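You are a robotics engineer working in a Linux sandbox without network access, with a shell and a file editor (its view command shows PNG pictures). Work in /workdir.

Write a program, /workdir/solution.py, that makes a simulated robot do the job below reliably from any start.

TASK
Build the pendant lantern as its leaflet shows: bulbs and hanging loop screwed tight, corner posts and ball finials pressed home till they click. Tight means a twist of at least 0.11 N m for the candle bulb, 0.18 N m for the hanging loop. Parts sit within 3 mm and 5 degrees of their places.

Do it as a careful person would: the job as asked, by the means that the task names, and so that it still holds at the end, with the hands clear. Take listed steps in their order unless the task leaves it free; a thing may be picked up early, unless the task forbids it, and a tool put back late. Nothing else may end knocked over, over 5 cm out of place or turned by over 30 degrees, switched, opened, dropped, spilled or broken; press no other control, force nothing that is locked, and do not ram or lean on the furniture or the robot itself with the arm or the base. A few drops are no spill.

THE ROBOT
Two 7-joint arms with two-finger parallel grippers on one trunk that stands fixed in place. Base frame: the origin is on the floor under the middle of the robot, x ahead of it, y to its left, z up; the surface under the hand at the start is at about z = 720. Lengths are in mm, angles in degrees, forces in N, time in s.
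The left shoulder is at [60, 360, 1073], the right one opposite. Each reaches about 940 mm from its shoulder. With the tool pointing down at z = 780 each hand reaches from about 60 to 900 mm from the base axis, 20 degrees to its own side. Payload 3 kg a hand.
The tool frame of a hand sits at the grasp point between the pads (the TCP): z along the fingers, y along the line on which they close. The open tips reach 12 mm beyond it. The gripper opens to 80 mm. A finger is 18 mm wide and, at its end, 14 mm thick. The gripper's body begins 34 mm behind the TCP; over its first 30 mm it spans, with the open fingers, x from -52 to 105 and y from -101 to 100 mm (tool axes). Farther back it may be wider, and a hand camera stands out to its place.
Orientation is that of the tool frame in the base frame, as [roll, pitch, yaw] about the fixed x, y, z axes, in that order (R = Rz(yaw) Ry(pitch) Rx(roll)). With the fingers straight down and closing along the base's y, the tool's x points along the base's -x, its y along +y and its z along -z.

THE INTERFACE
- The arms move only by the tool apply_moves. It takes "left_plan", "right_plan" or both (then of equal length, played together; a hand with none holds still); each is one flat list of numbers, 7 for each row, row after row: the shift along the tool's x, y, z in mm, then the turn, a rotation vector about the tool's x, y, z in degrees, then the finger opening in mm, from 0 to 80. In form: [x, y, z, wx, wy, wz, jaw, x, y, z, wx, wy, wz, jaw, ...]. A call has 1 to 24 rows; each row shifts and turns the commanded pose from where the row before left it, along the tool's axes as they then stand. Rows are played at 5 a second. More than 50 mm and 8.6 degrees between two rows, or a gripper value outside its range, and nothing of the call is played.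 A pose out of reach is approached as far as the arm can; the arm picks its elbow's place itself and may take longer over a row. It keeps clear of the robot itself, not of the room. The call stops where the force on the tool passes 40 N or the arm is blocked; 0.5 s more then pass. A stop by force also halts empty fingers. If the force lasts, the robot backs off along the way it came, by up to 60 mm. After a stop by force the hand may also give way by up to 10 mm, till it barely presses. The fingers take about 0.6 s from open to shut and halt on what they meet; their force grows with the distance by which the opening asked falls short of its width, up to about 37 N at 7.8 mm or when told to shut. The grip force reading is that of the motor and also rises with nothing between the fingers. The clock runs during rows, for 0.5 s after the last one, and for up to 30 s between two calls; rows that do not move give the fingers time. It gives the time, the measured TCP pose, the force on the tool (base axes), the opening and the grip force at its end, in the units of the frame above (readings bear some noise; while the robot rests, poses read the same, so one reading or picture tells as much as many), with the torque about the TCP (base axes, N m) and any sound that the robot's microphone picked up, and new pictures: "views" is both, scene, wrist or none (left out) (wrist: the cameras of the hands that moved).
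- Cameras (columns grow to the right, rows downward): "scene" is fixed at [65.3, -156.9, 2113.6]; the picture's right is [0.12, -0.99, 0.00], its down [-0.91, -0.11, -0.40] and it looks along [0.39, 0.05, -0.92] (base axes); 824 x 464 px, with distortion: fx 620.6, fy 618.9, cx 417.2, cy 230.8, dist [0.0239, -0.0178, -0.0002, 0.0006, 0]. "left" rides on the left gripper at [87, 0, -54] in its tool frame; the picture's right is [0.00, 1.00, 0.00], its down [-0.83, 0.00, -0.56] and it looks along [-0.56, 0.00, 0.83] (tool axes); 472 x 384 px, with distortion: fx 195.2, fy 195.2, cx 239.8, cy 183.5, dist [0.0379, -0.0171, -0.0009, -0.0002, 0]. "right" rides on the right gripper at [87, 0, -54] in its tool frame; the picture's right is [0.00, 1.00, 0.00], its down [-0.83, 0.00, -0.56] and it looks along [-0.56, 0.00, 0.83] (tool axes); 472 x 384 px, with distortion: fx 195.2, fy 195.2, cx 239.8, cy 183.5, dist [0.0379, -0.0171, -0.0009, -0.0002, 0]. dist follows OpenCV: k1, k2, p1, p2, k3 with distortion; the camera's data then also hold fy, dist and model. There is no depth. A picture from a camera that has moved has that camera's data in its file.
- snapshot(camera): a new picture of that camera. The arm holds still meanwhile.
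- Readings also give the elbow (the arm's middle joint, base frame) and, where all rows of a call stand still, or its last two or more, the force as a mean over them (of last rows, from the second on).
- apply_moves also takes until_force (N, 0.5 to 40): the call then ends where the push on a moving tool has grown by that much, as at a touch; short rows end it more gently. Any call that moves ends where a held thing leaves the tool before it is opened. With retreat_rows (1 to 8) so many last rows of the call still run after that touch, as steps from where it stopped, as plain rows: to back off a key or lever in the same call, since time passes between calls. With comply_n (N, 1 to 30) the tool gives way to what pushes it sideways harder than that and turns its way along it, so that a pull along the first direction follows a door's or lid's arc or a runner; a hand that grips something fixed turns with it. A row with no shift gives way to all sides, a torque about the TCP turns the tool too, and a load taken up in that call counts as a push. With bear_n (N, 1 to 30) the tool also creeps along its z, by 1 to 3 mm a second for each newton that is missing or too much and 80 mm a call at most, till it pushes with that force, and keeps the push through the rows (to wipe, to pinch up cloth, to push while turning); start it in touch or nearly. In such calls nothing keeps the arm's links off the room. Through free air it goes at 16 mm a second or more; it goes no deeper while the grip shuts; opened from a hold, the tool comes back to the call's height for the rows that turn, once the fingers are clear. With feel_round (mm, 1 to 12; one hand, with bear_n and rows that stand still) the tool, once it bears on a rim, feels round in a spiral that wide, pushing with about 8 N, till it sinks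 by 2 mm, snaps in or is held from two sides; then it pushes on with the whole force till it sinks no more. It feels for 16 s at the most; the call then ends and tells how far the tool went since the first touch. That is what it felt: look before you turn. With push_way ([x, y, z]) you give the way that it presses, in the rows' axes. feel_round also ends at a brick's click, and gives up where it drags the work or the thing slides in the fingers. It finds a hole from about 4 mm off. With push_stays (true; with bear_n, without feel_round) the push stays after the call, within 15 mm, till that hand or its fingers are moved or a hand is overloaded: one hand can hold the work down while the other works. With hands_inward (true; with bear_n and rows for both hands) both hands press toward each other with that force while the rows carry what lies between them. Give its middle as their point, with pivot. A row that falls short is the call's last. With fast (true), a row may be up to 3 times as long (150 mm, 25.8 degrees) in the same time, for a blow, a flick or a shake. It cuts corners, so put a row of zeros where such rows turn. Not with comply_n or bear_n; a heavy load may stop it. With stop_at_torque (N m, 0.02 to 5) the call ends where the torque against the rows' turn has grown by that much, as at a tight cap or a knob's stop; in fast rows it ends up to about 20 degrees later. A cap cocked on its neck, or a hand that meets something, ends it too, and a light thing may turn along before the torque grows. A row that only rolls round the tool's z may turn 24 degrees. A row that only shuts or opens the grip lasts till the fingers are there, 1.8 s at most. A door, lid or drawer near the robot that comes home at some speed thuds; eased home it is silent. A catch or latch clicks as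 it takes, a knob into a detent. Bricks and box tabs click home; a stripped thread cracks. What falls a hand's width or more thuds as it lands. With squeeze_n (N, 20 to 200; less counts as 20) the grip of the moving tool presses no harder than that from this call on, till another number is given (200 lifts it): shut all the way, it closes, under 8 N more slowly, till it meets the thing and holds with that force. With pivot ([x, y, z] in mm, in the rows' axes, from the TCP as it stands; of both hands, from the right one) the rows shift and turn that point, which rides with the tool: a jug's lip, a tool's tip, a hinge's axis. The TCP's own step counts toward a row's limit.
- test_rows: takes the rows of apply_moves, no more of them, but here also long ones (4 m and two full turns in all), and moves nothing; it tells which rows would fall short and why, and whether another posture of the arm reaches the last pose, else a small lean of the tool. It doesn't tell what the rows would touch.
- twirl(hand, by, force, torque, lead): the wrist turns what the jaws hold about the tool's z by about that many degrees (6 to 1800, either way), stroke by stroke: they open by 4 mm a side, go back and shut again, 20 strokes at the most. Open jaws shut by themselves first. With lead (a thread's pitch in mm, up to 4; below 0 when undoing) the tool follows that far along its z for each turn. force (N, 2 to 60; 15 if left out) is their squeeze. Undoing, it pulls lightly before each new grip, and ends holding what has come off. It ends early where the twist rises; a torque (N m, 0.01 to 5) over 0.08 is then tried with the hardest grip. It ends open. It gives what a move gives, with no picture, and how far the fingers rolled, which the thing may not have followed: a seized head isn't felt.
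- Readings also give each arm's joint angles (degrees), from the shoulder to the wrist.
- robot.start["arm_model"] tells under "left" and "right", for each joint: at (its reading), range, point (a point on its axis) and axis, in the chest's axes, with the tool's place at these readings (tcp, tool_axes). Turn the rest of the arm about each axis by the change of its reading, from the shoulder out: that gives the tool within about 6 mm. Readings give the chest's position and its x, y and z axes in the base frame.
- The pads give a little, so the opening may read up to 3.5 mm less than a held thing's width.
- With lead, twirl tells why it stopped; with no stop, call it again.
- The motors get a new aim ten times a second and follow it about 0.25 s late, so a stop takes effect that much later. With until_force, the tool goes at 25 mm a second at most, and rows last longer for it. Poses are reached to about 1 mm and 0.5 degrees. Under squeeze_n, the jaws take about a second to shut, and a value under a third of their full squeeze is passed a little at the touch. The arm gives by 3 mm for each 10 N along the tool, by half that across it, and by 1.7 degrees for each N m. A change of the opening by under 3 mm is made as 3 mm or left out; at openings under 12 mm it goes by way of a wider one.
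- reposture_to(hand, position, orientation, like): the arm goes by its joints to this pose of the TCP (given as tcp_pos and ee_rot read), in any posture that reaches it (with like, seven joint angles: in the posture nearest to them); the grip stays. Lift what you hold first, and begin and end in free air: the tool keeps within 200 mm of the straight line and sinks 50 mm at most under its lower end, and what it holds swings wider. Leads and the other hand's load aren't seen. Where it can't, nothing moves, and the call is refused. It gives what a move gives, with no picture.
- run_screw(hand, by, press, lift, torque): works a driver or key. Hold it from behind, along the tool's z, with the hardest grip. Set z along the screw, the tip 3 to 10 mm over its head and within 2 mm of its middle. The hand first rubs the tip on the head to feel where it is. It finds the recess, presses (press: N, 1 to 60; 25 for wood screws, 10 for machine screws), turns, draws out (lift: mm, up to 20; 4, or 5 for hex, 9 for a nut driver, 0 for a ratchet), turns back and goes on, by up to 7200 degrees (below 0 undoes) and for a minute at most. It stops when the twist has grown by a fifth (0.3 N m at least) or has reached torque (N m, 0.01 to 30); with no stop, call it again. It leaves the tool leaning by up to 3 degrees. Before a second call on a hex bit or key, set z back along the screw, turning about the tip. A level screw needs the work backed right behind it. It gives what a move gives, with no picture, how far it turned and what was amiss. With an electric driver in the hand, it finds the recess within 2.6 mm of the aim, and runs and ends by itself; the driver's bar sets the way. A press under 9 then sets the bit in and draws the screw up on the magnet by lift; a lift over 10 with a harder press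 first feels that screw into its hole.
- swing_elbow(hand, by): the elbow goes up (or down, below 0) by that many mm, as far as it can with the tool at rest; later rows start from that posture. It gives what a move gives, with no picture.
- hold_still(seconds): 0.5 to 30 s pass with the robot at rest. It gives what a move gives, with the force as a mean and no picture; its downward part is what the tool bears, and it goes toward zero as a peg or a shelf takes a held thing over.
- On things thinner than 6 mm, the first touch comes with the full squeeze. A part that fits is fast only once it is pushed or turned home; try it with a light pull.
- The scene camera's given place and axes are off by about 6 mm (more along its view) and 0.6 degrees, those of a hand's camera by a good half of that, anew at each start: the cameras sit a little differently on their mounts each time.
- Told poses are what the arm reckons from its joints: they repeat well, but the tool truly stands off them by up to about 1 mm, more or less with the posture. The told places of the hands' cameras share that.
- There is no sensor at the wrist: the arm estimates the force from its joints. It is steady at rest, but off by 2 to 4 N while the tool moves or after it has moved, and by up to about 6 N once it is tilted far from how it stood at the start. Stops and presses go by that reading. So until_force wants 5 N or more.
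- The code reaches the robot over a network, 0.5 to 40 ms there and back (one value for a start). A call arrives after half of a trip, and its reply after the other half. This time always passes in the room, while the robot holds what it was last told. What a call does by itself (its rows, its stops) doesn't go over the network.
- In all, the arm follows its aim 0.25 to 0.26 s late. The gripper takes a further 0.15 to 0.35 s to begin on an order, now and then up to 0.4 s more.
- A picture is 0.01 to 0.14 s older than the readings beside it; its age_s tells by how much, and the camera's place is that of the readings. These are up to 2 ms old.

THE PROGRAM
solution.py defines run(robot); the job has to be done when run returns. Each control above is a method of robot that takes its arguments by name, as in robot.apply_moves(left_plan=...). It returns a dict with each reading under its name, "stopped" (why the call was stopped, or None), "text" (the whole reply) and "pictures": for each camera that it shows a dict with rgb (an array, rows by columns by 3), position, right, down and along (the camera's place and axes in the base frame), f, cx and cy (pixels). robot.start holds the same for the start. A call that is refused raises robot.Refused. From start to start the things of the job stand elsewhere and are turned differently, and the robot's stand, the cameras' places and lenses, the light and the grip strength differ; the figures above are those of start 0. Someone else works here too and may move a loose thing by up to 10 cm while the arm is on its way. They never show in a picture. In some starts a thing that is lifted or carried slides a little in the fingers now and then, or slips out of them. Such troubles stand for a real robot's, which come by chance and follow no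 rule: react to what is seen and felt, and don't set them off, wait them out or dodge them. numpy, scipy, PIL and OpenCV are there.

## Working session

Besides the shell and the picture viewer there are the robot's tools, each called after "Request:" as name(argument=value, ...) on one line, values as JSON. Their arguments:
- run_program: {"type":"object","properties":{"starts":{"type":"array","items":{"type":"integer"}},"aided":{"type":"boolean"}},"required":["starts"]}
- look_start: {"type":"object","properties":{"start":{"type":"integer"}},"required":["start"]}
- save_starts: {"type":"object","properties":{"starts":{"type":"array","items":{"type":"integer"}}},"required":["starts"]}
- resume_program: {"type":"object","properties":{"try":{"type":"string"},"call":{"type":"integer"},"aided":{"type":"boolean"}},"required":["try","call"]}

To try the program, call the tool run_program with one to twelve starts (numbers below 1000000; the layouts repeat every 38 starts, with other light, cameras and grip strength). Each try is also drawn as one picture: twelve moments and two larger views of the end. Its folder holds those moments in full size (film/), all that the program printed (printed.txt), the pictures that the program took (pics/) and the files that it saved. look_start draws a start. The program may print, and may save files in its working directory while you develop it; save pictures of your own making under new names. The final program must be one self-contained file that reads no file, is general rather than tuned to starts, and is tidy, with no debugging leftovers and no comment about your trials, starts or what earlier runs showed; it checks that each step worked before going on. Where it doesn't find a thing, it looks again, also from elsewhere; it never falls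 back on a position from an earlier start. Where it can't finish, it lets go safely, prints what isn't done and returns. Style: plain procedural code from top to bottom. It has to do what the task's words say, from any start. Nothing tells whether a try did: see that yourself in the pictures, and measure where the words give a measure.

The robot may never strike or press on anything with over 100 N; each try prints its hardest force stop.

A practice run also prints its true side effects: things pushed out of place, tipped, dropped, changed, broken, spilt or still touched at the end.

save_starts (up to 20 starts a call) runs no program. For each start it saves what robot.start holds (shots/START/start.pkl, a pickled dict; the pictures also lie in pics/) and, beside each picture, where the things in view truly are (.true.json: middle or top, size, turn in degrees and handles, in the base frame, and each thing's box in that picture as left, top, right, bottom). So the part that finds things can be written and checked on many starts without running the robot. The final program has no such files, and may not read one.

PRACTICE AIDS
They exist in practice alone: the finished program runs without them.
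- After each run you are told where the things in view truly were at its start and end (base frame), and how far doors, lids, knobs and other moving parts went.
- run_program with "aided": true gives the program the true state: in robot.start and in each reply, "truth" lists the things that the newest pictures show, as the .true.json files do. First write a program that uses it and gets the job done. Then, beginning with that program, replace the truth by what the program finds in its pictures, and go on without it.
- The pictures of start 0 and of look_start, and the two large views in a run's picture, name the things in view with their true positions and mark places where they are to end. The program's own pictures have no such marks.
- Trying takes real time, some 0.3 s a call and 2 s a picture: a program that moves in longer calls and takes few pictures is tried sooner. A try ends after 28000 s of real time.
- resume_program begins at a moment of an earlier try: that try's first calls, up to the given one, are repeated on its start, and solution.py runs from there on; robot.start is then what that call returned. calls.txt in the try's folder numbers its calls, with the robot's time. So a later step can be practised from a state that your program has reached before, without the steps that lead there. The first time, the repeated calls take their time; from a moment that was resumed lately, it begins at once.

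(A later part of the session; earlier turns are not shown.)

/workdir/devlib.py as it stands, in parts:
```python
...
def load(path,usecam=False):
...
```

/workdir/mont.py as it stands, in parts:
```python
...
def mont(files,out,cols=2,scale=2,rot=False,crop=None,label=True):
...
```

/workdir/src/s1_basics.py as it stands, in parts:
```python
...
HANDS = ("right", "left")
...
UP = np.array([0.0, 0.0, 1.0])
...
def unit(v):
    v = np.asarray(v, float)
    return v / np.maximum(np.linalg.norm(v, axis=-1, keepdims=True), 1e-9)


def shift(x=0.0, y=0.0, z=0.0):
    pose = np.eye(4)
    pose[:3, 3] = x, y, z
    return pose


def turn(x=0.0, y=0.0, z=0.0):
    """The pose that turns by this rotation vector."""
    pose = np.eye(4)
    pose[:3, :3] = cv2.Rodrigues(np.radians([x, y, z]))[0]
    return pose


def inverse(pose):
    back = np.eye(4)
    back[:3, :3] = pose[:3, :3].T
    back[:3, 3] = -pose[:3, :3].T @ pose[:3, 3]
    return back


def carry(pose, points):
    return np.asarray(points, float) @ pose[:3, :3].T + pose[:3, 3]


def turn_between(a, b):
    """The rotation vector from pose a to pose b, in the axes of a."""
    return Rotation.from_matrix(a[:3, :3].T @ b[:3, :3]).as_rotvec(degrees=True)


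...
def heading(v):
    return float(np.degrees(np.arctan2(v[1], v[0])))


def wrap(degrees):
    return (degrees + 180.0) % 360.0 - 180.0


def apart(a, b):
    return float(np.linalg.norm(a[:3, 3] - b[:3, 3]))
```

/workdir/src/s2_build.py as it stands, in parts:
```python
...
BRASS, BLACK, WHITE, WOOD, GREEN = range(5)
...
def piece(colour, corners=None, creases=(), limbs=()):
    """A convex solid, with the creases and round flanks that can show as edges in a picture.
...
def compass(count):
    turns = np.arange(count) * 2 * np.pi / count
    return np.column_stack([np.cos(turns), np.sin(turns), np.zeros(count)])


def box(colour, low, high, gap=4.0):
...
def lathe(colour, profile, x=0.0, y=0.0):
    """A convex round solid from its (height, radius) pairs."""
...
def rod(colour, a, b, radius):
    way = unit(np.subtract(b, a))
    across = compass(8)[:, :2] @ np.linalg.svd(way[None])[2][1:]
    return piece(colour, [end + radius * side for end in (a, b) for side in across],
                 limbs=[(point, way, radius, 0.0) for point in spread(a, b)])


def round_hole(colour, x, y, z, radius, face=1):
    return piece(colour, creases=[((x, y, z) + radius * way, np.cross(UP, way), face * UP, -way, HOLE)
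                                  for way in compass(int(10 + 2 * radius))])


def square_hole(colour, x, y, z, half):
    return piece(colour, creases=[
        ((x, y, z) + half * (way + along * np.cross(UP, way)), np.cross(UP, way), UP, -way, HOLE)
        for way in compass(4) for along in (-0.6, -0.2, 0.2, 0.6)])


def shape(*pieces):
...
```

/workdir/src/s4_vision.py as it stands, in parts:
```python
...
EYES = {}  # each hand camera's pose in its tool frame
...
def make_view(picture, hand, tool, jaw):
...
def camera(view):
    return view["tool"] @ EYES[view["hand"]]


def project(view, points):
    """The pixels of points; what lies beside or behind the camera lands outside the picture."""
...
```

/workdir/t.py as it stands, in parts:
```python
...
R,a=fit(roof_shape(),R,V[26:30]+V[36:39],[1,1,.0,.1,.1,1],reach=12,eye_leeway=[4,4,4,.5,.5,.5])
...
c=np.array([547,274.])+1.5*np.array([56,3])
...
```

```bash
cd /workdir; cut -c1-260 runs/004*/printed.txt
```

```text
right [ 545. -415.  900.] [544.6, -415.2, 900.2] [-180.0, 0.0, 180.0] [-1.9, 6.1, -4.5, 139.7, 0.8, 34.3, -7.0] [-0.1, -0.6, 1.0] [0.16, -0.03, -0.25] 80.0 None 1.9
  raw [0, 0, 0, 0, 0, 0] 1 [544.7, -415.0, 900.4] [-180.0, 0.0, 180.0] [-0.2, -0.6, 1.0] None 2.7
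  raw [0, 0, 0, 0, 0, 0] 1 [544.7, -415.0, 900.4] [-180.0, 0.0, 180.0] [-0.2, -0.6, 1.0] None 3.4
  raw [0, 0, 0, 0, 0, 0] 1 [544.7, -415.0, 900.4] [-180.0, 0.0, 180.0] [-0.2, -0.5, 1.1] None 4.2
[544.7, -415.0, 900.4] [-0.2, -0.6, 1.0]
  raw [0.3, 0, 0, 0, 0, 0] 1 [544.7, -415.0, 900.4] [-180.0, 0.0, 180.0] [-0.2, -0.5, 1.1] None 8.4
  raw [0.3, 0, 0, 0, 0, 0] 1 [544.7, -415.0, 900.4] [-180.0, 0.0, 180.0] [-0.2, -0.6, 1.0] None 9.2
  raw [0.3, 0, 0, 0, 0, 0] 1 [544.7, -415.0, 900.4] [-180.0, 0.0, 180.0] [-0.2, -0.5, 1.0] None 9.9
  raw [0.3, 0, 0, 0, 0, 0] 1 [543.5, -415.2, 900.5] [-180.0, 0.0, 180.0] [0.4, -0.3, 1.0] None 10.7
  raw [0.3, 0, 0, 0, 0, 0] 1 [543.5, -415.2, 900.5] [-180.0, 0.0, 180.0] [0.4, -0.3, 1.0] None 11.4
  raw [0.3, 0, 0, 0, 0, 0] 1 [543.5, -415.2, 900.5] [-180.0, 0.0, 180.0] [0.4, -0.3, 1.0] None 12.2
  raw [-0.3, 0, 0, 0, 0, 0] 1 [543.5, -415.2, 900.5] [-180.0, 0.0, 180.0] [0.3, -0.3, 1.0] None 12.9
  raw [-0.3, 0, 0, 0, 0, 0] 1 [543.5, -415.2, 900.5] [-180.0, 0.0, 180.0] [0.4, -0.3, 1.0] None 13.6
  raw [-0.3, 0, 0, 0, 0, 0] 1 [543.5, -415.2, 900.5] [-180.0, 0.0, 180.0] [0.4, -0.3, 1.0] None 14.4
  raw [-0.3, 0, 0, 0, 0, 0] 1 [544.8, -414.7, 900.6] [-180.0, 0.0, 180.0] [0.0, -0.1, 1.2] None 15.1
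  raw [-0.3, 0, 0, 0, 0, 0] 1 [544.7, -414.8, 900.6] [-180.0, 0.0, 180.0] [0.0, -0.2, 1.3] None 15.8
  raw [-0.3, 0, 0, 0, 0, 0] 1 [544.7, -414.8, 900.6] [-180.0, 0.0, 180.0] [0.0, -0.1, 1.2] None 16.6
  raw [0, 0.3, 0, 0, 0, 0] 1 [544.7, -414.8, 900.6] [-180.0, 0.0, 180.0] [0.0, -0.2, 1.2] None 17.3
  raw [0, 0.3, 0, 0, 0, 0] 1 [544.7, -414.8, 900.6] [-180.0, 0.0, 180.0] [0.0, -0.1, 1.2] None 18.1
  raw [0, 0.3, 0, 0, 0, 0] 1 [545.3, -413.5, 900.6] [-180.0, 0.0, 180.0] [-0.5, -0.2, 1.0] None 18.8
  raw [0, 0.3, 0, 0, 0, 0] 1 [545.2, -413.6, 900.6] [-180.0, 0.0, 180.0] [-0.5, -0.2, 1.0] None 19.6
  raw [40, 0, 0, 0, 0, 0] 2 [464.7, -413.5, 900.8] [180.0, 0.2, 179.9] [0.3, 0.2, 0.9] None 20.5
  raw [0, 0, 0, 0, 0, 0] 1 [464.9, -413.3, 900.9] [180.0, 0.0, -180.0] [0.2, 0.6, 0.7] None 21.2
  raw [0, 0, 0, 0, 0, 0] 3 [465.0, -413.3, 900.9] [180.0, 0.0, -180.0] [0.2, 0.6, 0.6] None 22.4
  raw [-40, 0, 0, 0, 0, 0] 2 [544.3, -414.7, 901.1] [180.0, 0.0, -180.0] [0.5, 0.8, 0.7] None 24.1
  raw [0, 0, 0, 0, 0, 0] 1 [545.0, -414.2, 900.2] [180.0, 0.0, -180.0] [-0.1, 1.4, 0.7] None 25.6
  raw [0, 0, 0, 0, 0, 0] 3 [545.1, -414.3, 900.1] [180.0, 0.0, -180.0] [0.1, 1.3, 0.7] None 26.7
  raw [40, 0, 0, 0, 0, 0] 2 [464.7, -413.8, 899.8] [-180.0, 0.2, 179.9] [1.3, 0.0, 1.0] None 27.6
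  raw [0, 0, 0, 0, 0, 0] 1 [464.8, -413.7, 900.6] [180.0, 0.0, -180.0] [1.4, 0.1, 0.6] None 28.4
  raw [0, 0, 0, 0, 0, 0] 3 [464.9, -413.7, 900.6] [180.0, 0.0, -180.0] [1.4, 0.1, 0.6] None 29.5
  raw [-40, 0, 0, 0, 0, 0] 2 [545.0, -413.6, 900.4] [180.0, 0.0, -180.0] [-0.7, 0.5, 1.0] None 31.2
  raw [0, 0, 0, 0, 0, 0] 1 [544.9, -413.6, 900.5] [180.0, 0.0, -180.0] [-0.3, 0.3, 1.3] None 32.7
  raw [0, 0, 0, 0, 0, 0] 3 [544.9, -413.7, 900.5] [180.0, 0.0, -180.0] [-0.3, 0.4, 1.3] None 33.8
  raw [0, 40, 0, 0, 0, 0] 2 [544.7, -334.0, 900.2] [-179.8, 0.0, 179.9] [-1.2, -0.2, 1.4] None 34.8
  raw [0, 0, 0, 0, 0, 0] 1 [545.0, -333.7, 900.4] [-180.0, 0.0, 180.0] [-0.5, 0.7, 1.3] None 35.5
  raw [0, 0, 0, 0, 0, 0] 3 [545.0, -333.8, 900.4] [-180.0, 0.0, 180.0] [-0.5, 0.7, 1.2] None 36.6
  raw [0, -40, 0, 0, 0, 0] 2 [544.5, -413.7, 900.6] [179.8, 0.0, 180.0] [0.6, 0.4, 1.3] None 37.6
  raw [0, 0, 0, 0, 0, 0] 1 [544.6, -413.3, 900.5] [-180.0, 0.0, -180.0] [0.5, 0.4, 0.9] None 38.3
  raw [0, 0, 0, 0, 0, 0] 3 [544.6, -413.3, 900.5] [-180.0, 0.0, -180.0] [0.5, 0.4, 0.9] None 39.5
  raw [0, 0, 40, 0, 0, 0] 2 [545.4, -413.9, 821.3] [-180.0, 0.0, -180.0] [0.3, -0.3, 1.6] None 40.4
  raw [0, 0, 0, 0, 0, 0] 1 [545.1, -414.0, 820.4] [-180.0, 0.0, -180.0] [0.4, -0.3, 1.3] None 41.1
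  raw [0, 0, 0, 0, 0, 0] 3 [545.1, -414.0, 820.4] [-180.0, 0.0, -180.0] [0.4, -0.2, 1.3] None 42.3
  raw [0, 0, -40, 0, 0, 0] 2 [544.9, -413.5, 900.5] [-180.0, 0.0, -180.0] [0.1, 0.8, 0.9] None 43.2
  raw [0, 0, 0, 0, 0, 0] 1 [545.0, -413.5, 900.3] [-180.0, 0.0, -180.0] [-0.2, 0.7, 1.4] None 44.0
  raw [0, 0, 0, 0, 0, 0] 3 [545.0, -413.5, 900.3] [-180.0, 0.0, -180.0] [-0.2, 0.7, 1.5] None 45.1
  raw [0, 0, 2, 0, 0, 0] 3 [544.7, -413.5, 894.7] [-180.0, -0.1, -180.0] [-0.2, 0.5, 0.6] None 46.2
  raw [0, 0, 2, 0, 0, 0] 3 [544.9, -413.4, 888.4] [-180.0, 0.0, -180.0] [0.1, 0.0, 0.4] None 47.4
  raw [0, 0, 2, 0, 0, 0] 3 [544.8, -413.4, 881.8] [-180.0, -0.1, -180.0] [0.2, -0.2, 0.5] None 48.5
  raw [0, 0, 2, 0, 0, 0] 3 [544.8, -413.3, 876.7] [-180.0, 0.0, -180.0] [0.0, 0.4, 0.1] None 49.7
  raw [0, 0, 2, 0, 0, 0] 3 [545.0, -413.3, 870.4] [-180.0, 0.0, -180.0] [0.3, 0.0, 0.9] None 50.8
right [ 545. -415.  860.] [544.9, -415.7, 860.1] [-180.0, -0.1, -180.0] [-2.2, 11.8, -4.2, 139.8, 1.8, 28.5, -7.8] [0.0, -0.4, 1.5] [0.13, -0.13, -0.13] 20.4 None 52.5
right [ 545. -415.  780.] [545.0, -414.6, 780.2] [-180.0, -0.1, -180.0] [-3.0, 24.1, -2.8, 138.1, 3.8, 17.9, -9.1] [0.4, 0.7, 0.8] [0.07, -0.12, -0.37] 20.4 None 53.8
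right [ 545. -415.  725.] [545.7, -415.0, 756.2] [179.9, -0.1, -180.0] [-3.6, 28.2, -2.2, 136.8, 4.2, 15.2, -9.5] [0.4, -0.3, 1.8] [0.19, -0.15, 0.01] 20.4 stopped in row 15 (right hand): the force on the tool changed by as much as was asked; the commanded pos
TOUCH 0 0 36.200000000000045 tip 12.0
  raw [0, 0, 0, 0, 0, 0] 3 [545.8, -415.0, 756.2] [-180.0, -0.1, -180.0] [0.3, -0.3, 1.8] None 58.4
right [ 545. -415.  780.] [544.4, -415.2, 779.9] [-180.0, 0.1, -180.0] [-3.2, 24.1, -2.7, 138.3, 3.7, 17.6, -9.2] [-0.7, -0.3, 0.7] [0.27, -0.33, -0.18] 20.4 None 59.6
right [ 545. -415.  780.] [544.8, -415.1, 780.2] [179.9, -44.8, 179.9] [-0.7, 43.0, -4.9, 100.6, -0.5, 81.1, -5.3] [0.9, 0.4, 0.5] [0.14, -0.07, -0.29] 20.4 None 61.7
right [ 545. -415.  725.] [545.7, -415.3, 758.9] [-179.9, -45.2, 179.8] [-0.8, 46.1, -4.8, 98.9, -0.4, 80.2, -5.1] [2.2, -0.1, 1.1] [0.22, 0.08, -0.05] 20.4 stopped in row 13 (right hand): the force on the tool changed by as much as was asked; the commanded po
TOUCH 0 45 38.89999999999998 tip 14.849242404917499
  raw [0, 0, 0, 0, 0, 0] 3 [545.6, -415.3, 758.8] [-179.9, -45.2, 179.8] [2.7, -0.1, 2.7] None 66.0
right [ 545. -415.  780.] [544.9, -414.4, 779.7] [179.9, -44.9, -179.8] [-0.6, 43.1, -4.8, 100.5, -0.7, 81.2, -5.3] [1.7, -0.5, 0.1] [0.3, 0.09, -0.31] 20.4 None 67.2
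right [ 545. -415.  780.] [544.9, -414.9, 780.3] [179.9, -54.9, -179.8] [-0.7, 50.3, -4.8, 89.9, -1.0, 94.7, -5.4] [1.9, 0.2, 0.7] [0.38, -0.1, -0.08] 20.4 None 68.5
right [ 545. -415.  725.] [545.5, -415.0, 758.2] [179.9, -54.9, -179.8] [-0.8, 53.1, -4.7, 88.4, -0.9, 93.3, -5.3] [1.5, 0.1, 2.0] [0.17, -0.09, -0.21] 20.4 stopped in row 14 (right hand): the force on the tool changed by as much as was asked; the commanded po
TOUCH 0 55 38.200000000000045 tip 14.25528563481348
  raw [0, 0, 0, 0, 0, 0] 3 [544.6, -415.3, 758.3] [179.9, -54.9, -179.8] [1.6, -0.2, 1.9] None 72.9
right [ 545. -415.  780.] [545.4, -415.0, 779.8] [179.9, -54.9, -179.8] [-0.7, 50.4, -4.8, 89.7, -1.1, 94.7, -5.4] [1.1, -0.1, 0.5] [0.23, -0.01, -0.09] 20.4 None 74.0
right [ 545. -415.  780.] [545.0, -415.4, 779.9] [-179.2, -65.1, 179.1] [-0.9, 58.7, -4.8, 77.7, -1.4, 108.6, -5.2] [1.0, -0.7, 1.1] [0.24, -0.19, -0.21] 20.4 None 75.4
right [ 545. -415.  725.] [545.3, -415.3, 757.3] [-179.3, -65.1, 179.2] [-1.0, 61.8, -4.7, 75.7, -1.2, 107.6, -5.1] [2.8, -0.5, 1.4] [0.31, -0.2, -0.13] 20.4 stopped in row 14 (right hand): the force on the tool changed by as much as was asked; the commanded p
TOUCH 0 65 37.299999999999955 tip 13.228189224218243
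  raw [0, 0, 0, 0, 0, 0] 3 [545.2, -415.3, 757.3] [-179.2, -65.1, 179.1] [4.1, -0.6, 3.4] None 79.9
right [ 545. -415.  780.] [544.9, -414.8, 779.6] [179.6, -65.3, -179.8] [-1.1, 58.9, -4.6, 77.5, -1.3, 108.8, -5.6] [3.4, -1.1, 1.1] [0.24, -0.01, -0.19] 20.4 None 81.0
right [ 545. -415.  780.] [544.8, -414.7, 780.5] [179.6, -74.6, -179.3] [-1.1, 67.5, -4.7, 65.1, -2.1, 121.9, -6.2] [2.9, 0.5, -0.1] [0.33, -0.03, -0.13] 20.4 None 82.4
right [ 545. -415.  725.] [545.2, -414.6, 758.2] [179.6, -74.6, -179.4] [-1.3, 70.9, -4.5, 62.2, -2.0, 121.4, -6.1] [1.8, 1.0, 0.5] [0.33, -0.14, -0.02] 20.4 stopped in row 13 (right hand): the force on the tool changed by as much as was asked; the commanded p
TOUCH 0 75 38.200000000000045 tip 11.799160977831864
  raw [0, 0, 0, 0, 0, 0] 3 [545.5, -414.6, 758.5] [-179.9, -74.9, -179.9] [2.2, 0.8, 1.3] None 86.7
right [ 545. -415.  780.] [544.3, -415.0, 779.9] [-179.9, -75.0, 179.6] [-1.3, 67.9, -4.7, 64.5, -1.8, 122.4, -5.8] [1.8, -0.1, 0.4] [0.47, -0.13, -0.19] 20.4 None 87.9
right [ 545. -415.  860.] [545.4, -415.5, 860.0] [180.0, 0.1, -89.7] [-22.0, 12.2, 14.8, 139.7, -6.3, 28.6, -92.3] [-0.9, 0.3, 1.1] [-0.01, -0.19, -0.15] 20.4 None 91.6
right [ 545. -415.  780.] [544.8, -415.2, 779.5] [179.7, 20.1, -0.2] [-31.2, 32.4, 24.7, 122.7, -20.9, 49.8, -170.9] [0.8, 0.3, 1.0] [0.13, -0.03, -0.14] 20.4 None 94.9
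right [ 545. -415.  725.] [545.3, -414.9, 758.6] [179.7, 20.1, -0.2] [-30.4, 35.4, 23.5, 121.8, -22.4, 48.0, -169.9] [-0.2, -0.1, 1.7] [0.04, -0.21, -0.28] 20.4 stopped in row 13 (right hand): the force on the tool changed by as much as was asked; the commande
TOUCH 180 -20 38.60000000000002 tip 14.35449273936192
  raw [0, 0, 0, 0, 0, 0] 3 [545.3, -415.0, 758.6] [179.7, 20.1, -0.2] [-0.3, -0.2, 1.7] None 99.2
right [ 545. -415.  780.] [544.8, -414.9, 779.8] [-179.6, 19.8, 0.0] [-31.9, 32.4, 25.1, 122.9, -20.6, 49.4, -171.5] [1.1, 0.1, 1.2] [0.09, -0.01, -0.33] 20.4 None 100.4
right [ 545. -415.  780.] [545.0, -414.8, 780.0] [179.9, 28.1, 0.2] [-29.7, 36.2, 24.5, 115.8, -19.7, 61.1, -171.9] [1.1, -0.3, 1.4] [0.17, -0.12, -0.17] 20.4 None 101.7
right [ 545. -415.  725.] [545.2, -415.2, 758.9] [179.9, 28.1, 0.2] [-29.1, 39.0, 23.6, 114.9, -20.9, 59.3, -171.2] [0.4, 0.2, 0.0] [0.24, -0.09, -0.12] 20.4 stopped in row 13 (right hand): the force on the tool changed by as much as was asked; the commanded p
TOUCH 180 -28 38.89999999999998 tip 14.820615179380141
  raw [0, 0, 0, 0, 0, 0] 3 [545.1, -415.2, 758.9] [179.9, 28.1, 0.2] [0.3, 0.3, -0.1] None 106.0
right [ 545. -415.  780.] [545.0, -415.1, 779.7] [179.9, 28.1, -0.3] [-29.9, 36.2, 24.6, 115.8, -19.5, 61.0, -171.6] [1.4, 0.7, 0.0] [0.23, 0.15, -0.12] 20.4 None 107.1
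right [ 545. -415.  780.] [545.1, -414.6, 780.2] [179.9, 36.0, 0.2] [-27.8, 40.4, 23.9, 108.7, -18.8, 71.8, -172.2] [1.5, -0.1, 0.8] [0.1, -0.09, -0.11] 20.4 None 108.3
right [ 545. -415.  725.] [545.7, -414.2, 758.9] [-179.6, 36.0, 0.1] [-27.4, 43.3, 23.3, 107.6, -19.4, 70.3, -171.9] [2.2, 0.2, 6.6] [0.34, 0.22, -0.01] 20.4 stopped in row 13 (right hand): the force on the tool changed by as much as was asked; the commanded p
TOUCH 180 -36 38.89999999999998 tip 14.998271203131628
  raw [0, 0, 0, 0, 0, 0] 3 [545.6, -414.3, 759.0] [-179.7, 36.0, 0.1] [1.9, -0.1, 0.4] None 112.6
right [ 545. -415.  780.] [545.0, -415.6, 779.9] [-179.7, 36.0, 0.1] [-28.1, 40.6, 24.0, 108.6, -18.6, 71.9, -172.4] [1.1, 0.3, 0.1] [0.2, -0.02, -0.22] 20.4 None 113.7
right [ 545. -415.  900.] [544.3, -414.1, 899.8] [-179.7, -0.4, -90.1] [-24.7, 6.3, 18.1, 140.0, -4.1, 33.6, -93.2] [-0.3, 1.4, 1.0] [0.06, -0.23, -0.28] 20.4 None 117.0
[545.3, -414.8, 899.9] [27.8, 7.5, -33.7, 139.6, 7.7, 34.2, -11.9] 119.7
[545.2, -414.9, 900.4] [-4.2, 6.3, -2.2, 139.4, 0.3, 34.6, -6.7] 121.4
[545.1, -414.9, 900.1] [-4.2, 6.3, -2.2, 139.4, 0.3, 34.6, -6.7] 122.1
time: 122.1
left_tcp_pos: [524.9, 292.6, 995.5]
left_ee_rot: [180.0, 0.0, 180.0]
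left_force: [0.2, 0.6, -0.4]
left_wrist_torque: [-0.05, 0.13, -0.07]
left_grip_width: 80.0
left_finger_force: 0.2
left_ ... 4, -0.1, -0.1]
right_wrist_torque: [0.09, 0.03, -0.34]
right_grip_width: 20.4
right_finger_force: 0.1
right_joint angles: [-4.2, 6.3, -2.2, 139.4, 0.3, 34.6, -6.7]
right_elbow: [176.2, -372.2, 1378.1]
chest position: [-0.0, 0.4, 1072.9]
chest axes: [[1.0, 0.0, 0.0], [0.0, 1.0, 0.0], [0.0, 0.0, 1.0]]
right hand would fall short: row 1 (row 1: the arm is stretched; short by 180.0 mm and 0.0 degrees; no clear posture reaches the last pose from here)
```

```bash
cd /workdir; cat > src/s3_parts.py <<'E'

# ---------------------------------------------------------------- the kit

STEMS = 37.0 * compass(12)[[3, 7, 11], :2]
CORNERS = 73.0 * np.array([(1, 1), (-1, 1), (-1, -1), (1, -1)])
RACK_SLOTS = (-84.0, -28.0, 28.0, 84.0)
BLOCK_HOLES = (-70.0, 0.0, 70.0)
BULB_GLASS = [(16.5, 7.3), (23, 10.8), (28, 13.7), (38, 16), (47, 16), (63, 12.2), (73, 7.6), (85, 0.6)]


def unlined(solid):
    return {**solid, "creases": [], "limbs": []}


def base_shape():
    pieces = [box(BLACK, (-84.6, -84.6, 2), (84.6, 84.6, 8))]
    for low, high in ((-83.4, -72), (72, 83.4)):
        pieces += [box(BLACK, (-73, low, 8), (73, high, 16.4)), box(BLACK, (low, -73, 8), (high, 73, 16.4))]
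    for x, y in CORNERS:
        pieces += [box(BLACK, (x - 12, y - 12, 8), (x + 12, y + 12, 30.3), 3.0), square_hole(BLACK, x, y, 30.3, 6.4)]
    for x, y in STEMS:
        pieces += [unlined(lathe(BRASS, [(8, 13), (22, 13)], x, y)), lathe(BRASS, [(22, 8.9), (90, 8.9)], x, y),
                   round_hole(BRASS, x, y, 90, 6.4)]
    return shape(*pieces)


def roof_shape():
    pieces = [lathe(BLACK, [(28, 14), (52, 14)]), lathe(BRASS, [(52, 4), (71, 4)])]
    for low, high in ((-85, -63), (63, 85)):
        pieces += [box(BLACK, (-85, low, 0), (85, high, 10)), box(BLACK, (low, -63, 0), (high, 63, 10))]
    pieces += [round_hole(BLACK, x, y, 10, 3.7) for x, y in CORNERS]
    for way in compass(4):
        rib = [way * out + UP * z for out, z in ((72, 11.7), (57, 17.6), (42, 19), (27, 22), (12, 31.7))]
        pieces += [rod(BLACK, a, b, 4) for a, b in zip(rib, rib[1:])]
    return shape(*pieces)


def loop_shape():
    ring = compass(18)[:, [0, 2, 1]] * 14.7 + 30.6 * UP
    return shape(lathe(BRASS, [(0, 12.2), (11, 12.2)]), round_hole(BRASS, 0, 0, 0, 4.2, -1),
                 *[rod(BRASS, a, b, 2.9) for a, b in zip(ring, np.roll(ring, 1, axis=0))])


def finial_shape():
    ball = [(19.4 + 9 * np.sin(a), 9 * np.cos(a)) for a in np.radians(np.linspace(-65, 65, 11))]
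    return shape(lathe(BRASS, [(0, 8.3), (10.6, 8.3)]), lathe(BRASS, ball), round_hole(BRASS, 0, 0, 0, 3.3, -1))


def tube_shape(colour, foot, top, height, bore):
    return shape(lathe(colour, [(0, foot), (height, top)]), round_hole(colour, 0, 0, height, bore),
                 round_hole(colour, 0, 0, 0, bore, -1))


SHAPES = {
    "base": base_shape(),
    "roof": roof_shape(),
    "loop": loop_shape(),
    "finial": finial_shape(),
    "cup": tube_shape(BRASS, 19.1, 21.1, 12.2, 9.8),
    "sleeve": tube_shape(WHITE, 12, 12, 55, 9.7),
    "collar": tube_shape(BLACK, 15.5, 15.5, 12, 4.4),
    "bulb": shape(lathe(WHITE, [(0.5, 5.4), (16.5, 5.4)]), lathe(WHITE, BULB_GLASS)),
    "post": shape(box(BLACK, (-6, -6, 0), (6, 6, 175), 3.0), lathe(BLACK, [(175, 3), (192, 3), (194.5, 1.5)])),
    "rack": shape(box(WOOD, (-110, -32, 0), (110, 32, 36))),
    "block": shape(box(WOOD, (-100, -28, 0), (100, 28, 24.5)), *[round_hole(WOOD, x, 0, 24.5, 7) for x in BLOCK_HOLES]),
}
FINGER = shape(box(BLACK, (-9, 0, -7), (9, 14.5, 12)),
               piece(WHITE, [(side * 10, y, z) for side in (-1, 1)
                             for y, z in ((9, -6), (17, -6), (16, -22), (27, -22), (13, -36), (27, -36))]))
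PALM = shape(box(WHITE, (-20, -102, -100), (20, 102, -34)))


def gripper_at(tool, jaw):
    return [(PALM, tool), (FINGER, tool @ shift(y=jaw / 2)), (FINGER, tool @ turn(z=180) @ shift(y=jaw / 2))]

E
cat > src/s5_arm.py <<'E'

# ---------------------------------------------------------------- the arms

LINK = {}  # the robot and its latest readings
ARMS = {hand: {} for hand in HANDS}  # each arm's model, commanded pose and opening, and what it holds


class Setback(Exception):
    """A step did not come off."""


def connect(robot):
    LINK.update(robot=robot, readings=robot.start)
    chest = shift(*robot.start["chest position"])
    chest[:3, :3] = np.transpose(robot.start["chest axes"])
    for hand in HANDS:
        model = robot.start["arm_model"][hand]
        tool = shift(*model["tcp"])
        tool[:3, :3] = Rotation.from_matrix(np.transpose(model["tool_axes"])).as_matrix()
        ARMS[hand].update(at=np.array(model["at"]), range=np.array(model["range"]), tool=chest @ tool,
                          points=carry(chest, model["point"]), axes=unit(model["axis"]) @ chest[:3, :3].T,
                          aim=tool_pose(hand), rests=0, jaw=reading(hand, "grip_width"), load=None)


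def reading(hand, name):
    return np.array(LINK["readings"][f"{hand}_{name}"], float)


def tool_pose(hand):
    pose = shift(*reading(hand, "tcp_pos"))
    pose[:3, :3] = Rotation.from_euler("xyz", reading(hand, "ee_rot"), degrees=True).as_matrix()
    return pose


def command(name, **arguments):
    try:
        LINK["readings"] = getattr(LINK["robot"], name)(**arguments)
    except LINK["robot"].Refused as refusal:
        raise Setback(f"{name} was refused: {refusal}") from refusal
    return LINK["readings"]


def hand_pose(place, yaw, lean=0.0, roll=0.0):
    """A tool pose. With no lean it points down and its camera looks toward yaw; lean raises the camera."""
    return shift(*place) @ turn(z=yaw) @ turn(x=roll) @ turn(y=lean + 180.0)


def hand_angles(hand, pose):
    """A tool pose's yaw, lean and roll, the yaw on the turn that suits the wrist."""
    across, along = pose[:3, 1], pose[:3, 2]
    middle = easy_yaw(hand, pose[:3, 3])
    yaw = middle + wrap(heading(across) - 90 - middle)
    roll = np.degrees(np.arcsin(np.clip(across[2], -1, 1)))
    along = along @ (turn(z=yaw) @ turn(x=roll))[:3, :3]
    return np.array([yaw, np.degrees(np.arctan2(-along[0], -along[2])), roll])


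def bearing(hand, place):
    return heading(np.asarray(place)[:2] - ARMS[hand]["points"][0, :2])


def stretch(hand, place):
    return float(np.linalg.norm(np.asarray(place)[:2] - ARMS[hand]["points"][0, :2]))


def easy_yaw(hand, place):
    """The yaw at which the last joint is in the middle of its range."""
    return bearing(hand, place) - ARMS[hand]["axes"][0, 2] * ARMS[hand]["range"][6].mean()


def arm_frames(hand, joints):
    """For rows of joint angles: the tool poses and each joint's point and axis."""
    arm = ARMS[hand]
    frames = np.tile(np.eye(4), (len(joints), 1, 1))
    points, axes = [], []
    for point, axis, change in zip(arm["points"], arm["axes"], np.radians(joints - arm["at"]).T):
        points.append(frames[:, :3, :3] @ point + frames[:, :3, 3])
        axes.append(frames[:, :3, :3] @ axis)
        cross = np.cross(np.eye(3), axis)
        step = np.tile(np.eye(4), (len(joints), 1, 1))
        step[:, :3, :3] += np.sin(change)[:, None, None] * cross + (1 - np.cos(change))[:, None, None] * (cross @ cross)
        step[:, :3, 3] = point - step[:, :3, :3] @ point
        frames = frames @ step
    return frames @ arm["tool"], np.stack(points, 1), np.stack(axes, 1)


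def postures(hand, poses):
    """Joint angles with the elbow up for these tool poses, and which of them are reached."""
    arm, poses = ARMS[hand], np.array(poses)
    side = arm["axes"][0, 2]
    low, high = (arm["range"] + [(4, -4), (4, -4), (4, -4), (32, -4), (4, -4), (5, -5), (6, -6)]).T
    joints = np.array([[side * bearing(hand, pose[:3, 3]), 35, 0, 100, 0, 45,
                        side * (bearing(hand, pose[:3, 3]) - hand_angles(hand, pose)[0])] for pose in poses])
    for count in range(30):
        tools, points, axes = arm_frames(hand, joints)
        twist = Rotation.from_matrix(poses[:, :3, :3] @ tools[:, :3, :3].transpose(0, 2, 1)).as_rotvec()
        error = np.hstack([(poses[:, :3, 3] - tools[:, :3, 3]) / 300, twist])
        effect = np.concatenate([np.cross(axes, tools[:, None, :3, 3] - points) / 300, axes], axis=2)
        wish = np.radians(-joints * (0, 0, 0.8, 0, 0.1, 0, 0) + np.clip(joints, low + 8, high - 8) - joints)
        wish *= count < 24
        left = error - np.einsum("nij,ni->nj", effect, wish)
        weights = np.linalg.solve(effect.transpose(0, 2, 1) @ effect + 0.002 * np.eye(6), left[..., None])
        step = np.degrees(wish + (effect @ weights)[..., 0])
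        joints = np.clip(joints + step / np.maximum(np.abs(step).max(1, keepdims=True) / 15, 1), low, high)
    return joints, (np.linalg.norm(error, axis=1) < 0.002) & (np.abs(joints[:, 2]) < 60)


def blend(a, b, share):
    pose = a @ turn(*(turn_between(a, b) * share))
    pose[:3, 3] += (b[:3, 3] - a[:3, 3]) * share
    return pose


def play(hand, poses, **options):
    """Play one row to each pose. Gives why it stopped, or None."""
    arm = ARMS[hand]
    for first in range(0, len(poses), 24):
        rows = []
        for pose in poses[first:first + 24]:
            rows += [*carry(inverse(arm["aim"]), pose[:3, 3]), *turn_between(arm["aim"], pose), arm["jaw"]]
            arm["aim"] = pose
        stopped = command("apply_moves", **{f"{hand}_plan": [float(v) for v in rows]}, **options)["stopped"]
        actual = tool_pose(hand)
        astray = apart(arm["aim"], actual) > 8 or np.linalg.norm(turn_between(arm["aim"], actual)) > 3
        if stopped or astray or "bear_n" in options or "comply_n" in options:
            arm.update(aim=actual, rests=0)
        if stopped:
            return stopped
    return None


def line(a, b, speed):
    """The poses of the rows from a to b, at so many mm a row."""
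    count = max(apart(a, b) / speed, np.linalg.norm(turn_between(a, b)) / min(8.0, speed), 1)
    return [blend(a, b, share) for share in np.linspace(0, 1, int(np.ceil(count)) + 1)[1:]]


def settle(hand):
    """Come to rest in free air, and learn from the reading where the commanded pose lies."""
    arm = ARMS[hand]
    play(hand, [arm["aim"]])
    arm["rests"] = min(arm["rests"] + 1, 4)
    arm["aim"] = blend(arm["aim"], tool_pose(hand), 1 / arm["rests"])


def move(hand, pose, speed=15.0):
    """A straight move through free air."""
    stopped = play(hand, line(ARMS[hand]["aim"], pose, speed))
    if stopped:
        raise Setback(stopped)


def set_jaws(hand, opening, squeeze=200):
    ARMS[hand]["jaw"] = float(np.clip(opening, 0, 80))
    play(hand, [ARMS[hand]["aim"]] * 4, squeeze_n=squeeze)
    return float(reading(hand, "grip_width"))


def look(hand):
    settle(hand)
    picture = LINK["robot"].snapshot(camera=hand)["pictures"][hand]
    return make_view(picture, hand, tool_pose(hand), float(reading(hand, "grip_width")))

E
cat > m2.py <<'E'
import os,glob;os.environ["OPENBLAS_NUM_THREADS"]="1"
for f in sorted(glob.glob('/workdir/src/s*.py'))+['/workdir/devlib.py']: exec(compile(open(f).read(),f,'exec'))
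class Fake:
    Refused=KeyError
    def __init__(s,n): s.start=pickle.load(open(f'/workdir/shots/{n}/start.pkl','rb'))
def truth(s):
    import json
    d={}
    for f in glob.glob(f'/workdir/shots/{s}/pics/*.true.json'):
        for t in json.load(open(f))['things']: d[(t['name'],tuple(t['centre']))]=t
    return list(d.values())
E
cat m2.py - > t.py <<'E'
connect(Fake(2))
for h,p,y,l in (('right',(545,-415,780),0,45),('right',(545,-415,780),180,-28),('right',(554,-154,880),110,0),('left',(455,68,771),60,0),('right',(545,-415,736),0,-45),('right',(700,-415,736),0,-45),('right',(600,-415,736),90,45),('right',(897,-123,736),16,-25),('right',(897,-123,736),196,45)):
    T=hand_pose(p,y,l);print(hand_angles(h,T),postures(h,[T]))
t=time.time();postures('right',[T]*200);print(time.time()-t);t=time.time();postures('right',[T]);print(time.time()-t)
ims=[]
for s in (12,13,19,6):
    connect(Fake(s));c=LINK['robot'].start['pictures']['scene'];EYES.pop('scene',0)
    v=make_view(c,'scene',np.eye(4),0);im=cv2.resize(c['rgb'][:,:,::-1],None,fx=2,fy=2)
    for h in HANDS:
        T=tool_pose(h)
        def ball(p,r):
            q=project(v,np.array([p]))[0]*2;d=(p-camera(v)[:3,3])@camera(v)[:3,2];cv2.circle(im,(int(q[0]),int(q[1])),int(2*r*c['f']/d),(0,0,255))
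        ball(carry(T,(93,0,-63)),22);ball(carry(T,(0,0,0)),2)
        _,P,A=arm_frames(h,reading(h,'joint angles')[None]);P=P[0];A=A[0]
        for p,r in ((P[4],55),(P[4]+80*A[5],50),(P[4]-80*A[5],50),(P[6],50),(carry(T,(0,0,-245)),50),(carry(T,(0,0,-140)),47),(P[3],70)): ball(p,r)
        q=(project(v,carry(T,list(itertools.product((-32,32),(-103,103),(-130,-34)))))*2).astype(np.int32);cv2.polylines(im,[cv2.convexHull(q)],True,(0,255,0))
    ims.append(im[:500,400:1240])
mont(ims,'v/b.png',2,1)
E
python3 t.py
```

```text
[ 0. 45.  0.] (array([[ -4.84,  43.08,  -0.27, 100.28,  -3.47,  81.54,  -3.19]]), array([ True]))
[180. -28.   0.] (array([[  -5.43,   32.97,   -0.24,  116.56,   -2.97,   58.39, -183.49]]), array([ True]))
[110.  -0.   0.] (array([[ 22.61,  15.02,  -0.  , 130.48,  -0.  ,  34.5 , -87.4 ]]), array([ True]))
[60. -0.  0.] (array([[ 36.5 ,  25.9 ,  -0.  , 137.09,  -0.  ,  17.  ,  96.51]]), array([ True]))
[  0. -45.   0.] (array([[-17.42,  45.43,   6.02, 150.85,  -6.92, -28.  ,  -8.97]]), array([False]))
[  0. -45.   0.] (array([[-10.11,  53.83,   3.04, 119.31,  -6.7 , -28.  ,  -2.34]]), array([False]))
[90. 45.  0.] (array([[  8.96,  41.21,  -4.87, 116.  , -62.19,  48.6 , -31.53]]), array([ True]))
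[ 16. -25.   0.] (array([[15.75, 82.95,  0.06, 39.4 ,  0.08, 32.73, -0.32]]), array([False]))
[196.  45.   0.] (array([[  15.71,   85.03,    0.25,   47.37,    0.4 ,    2.6 , -180.77]]), array([ True]))
0.03606724739074707
0.010520696640014648
```

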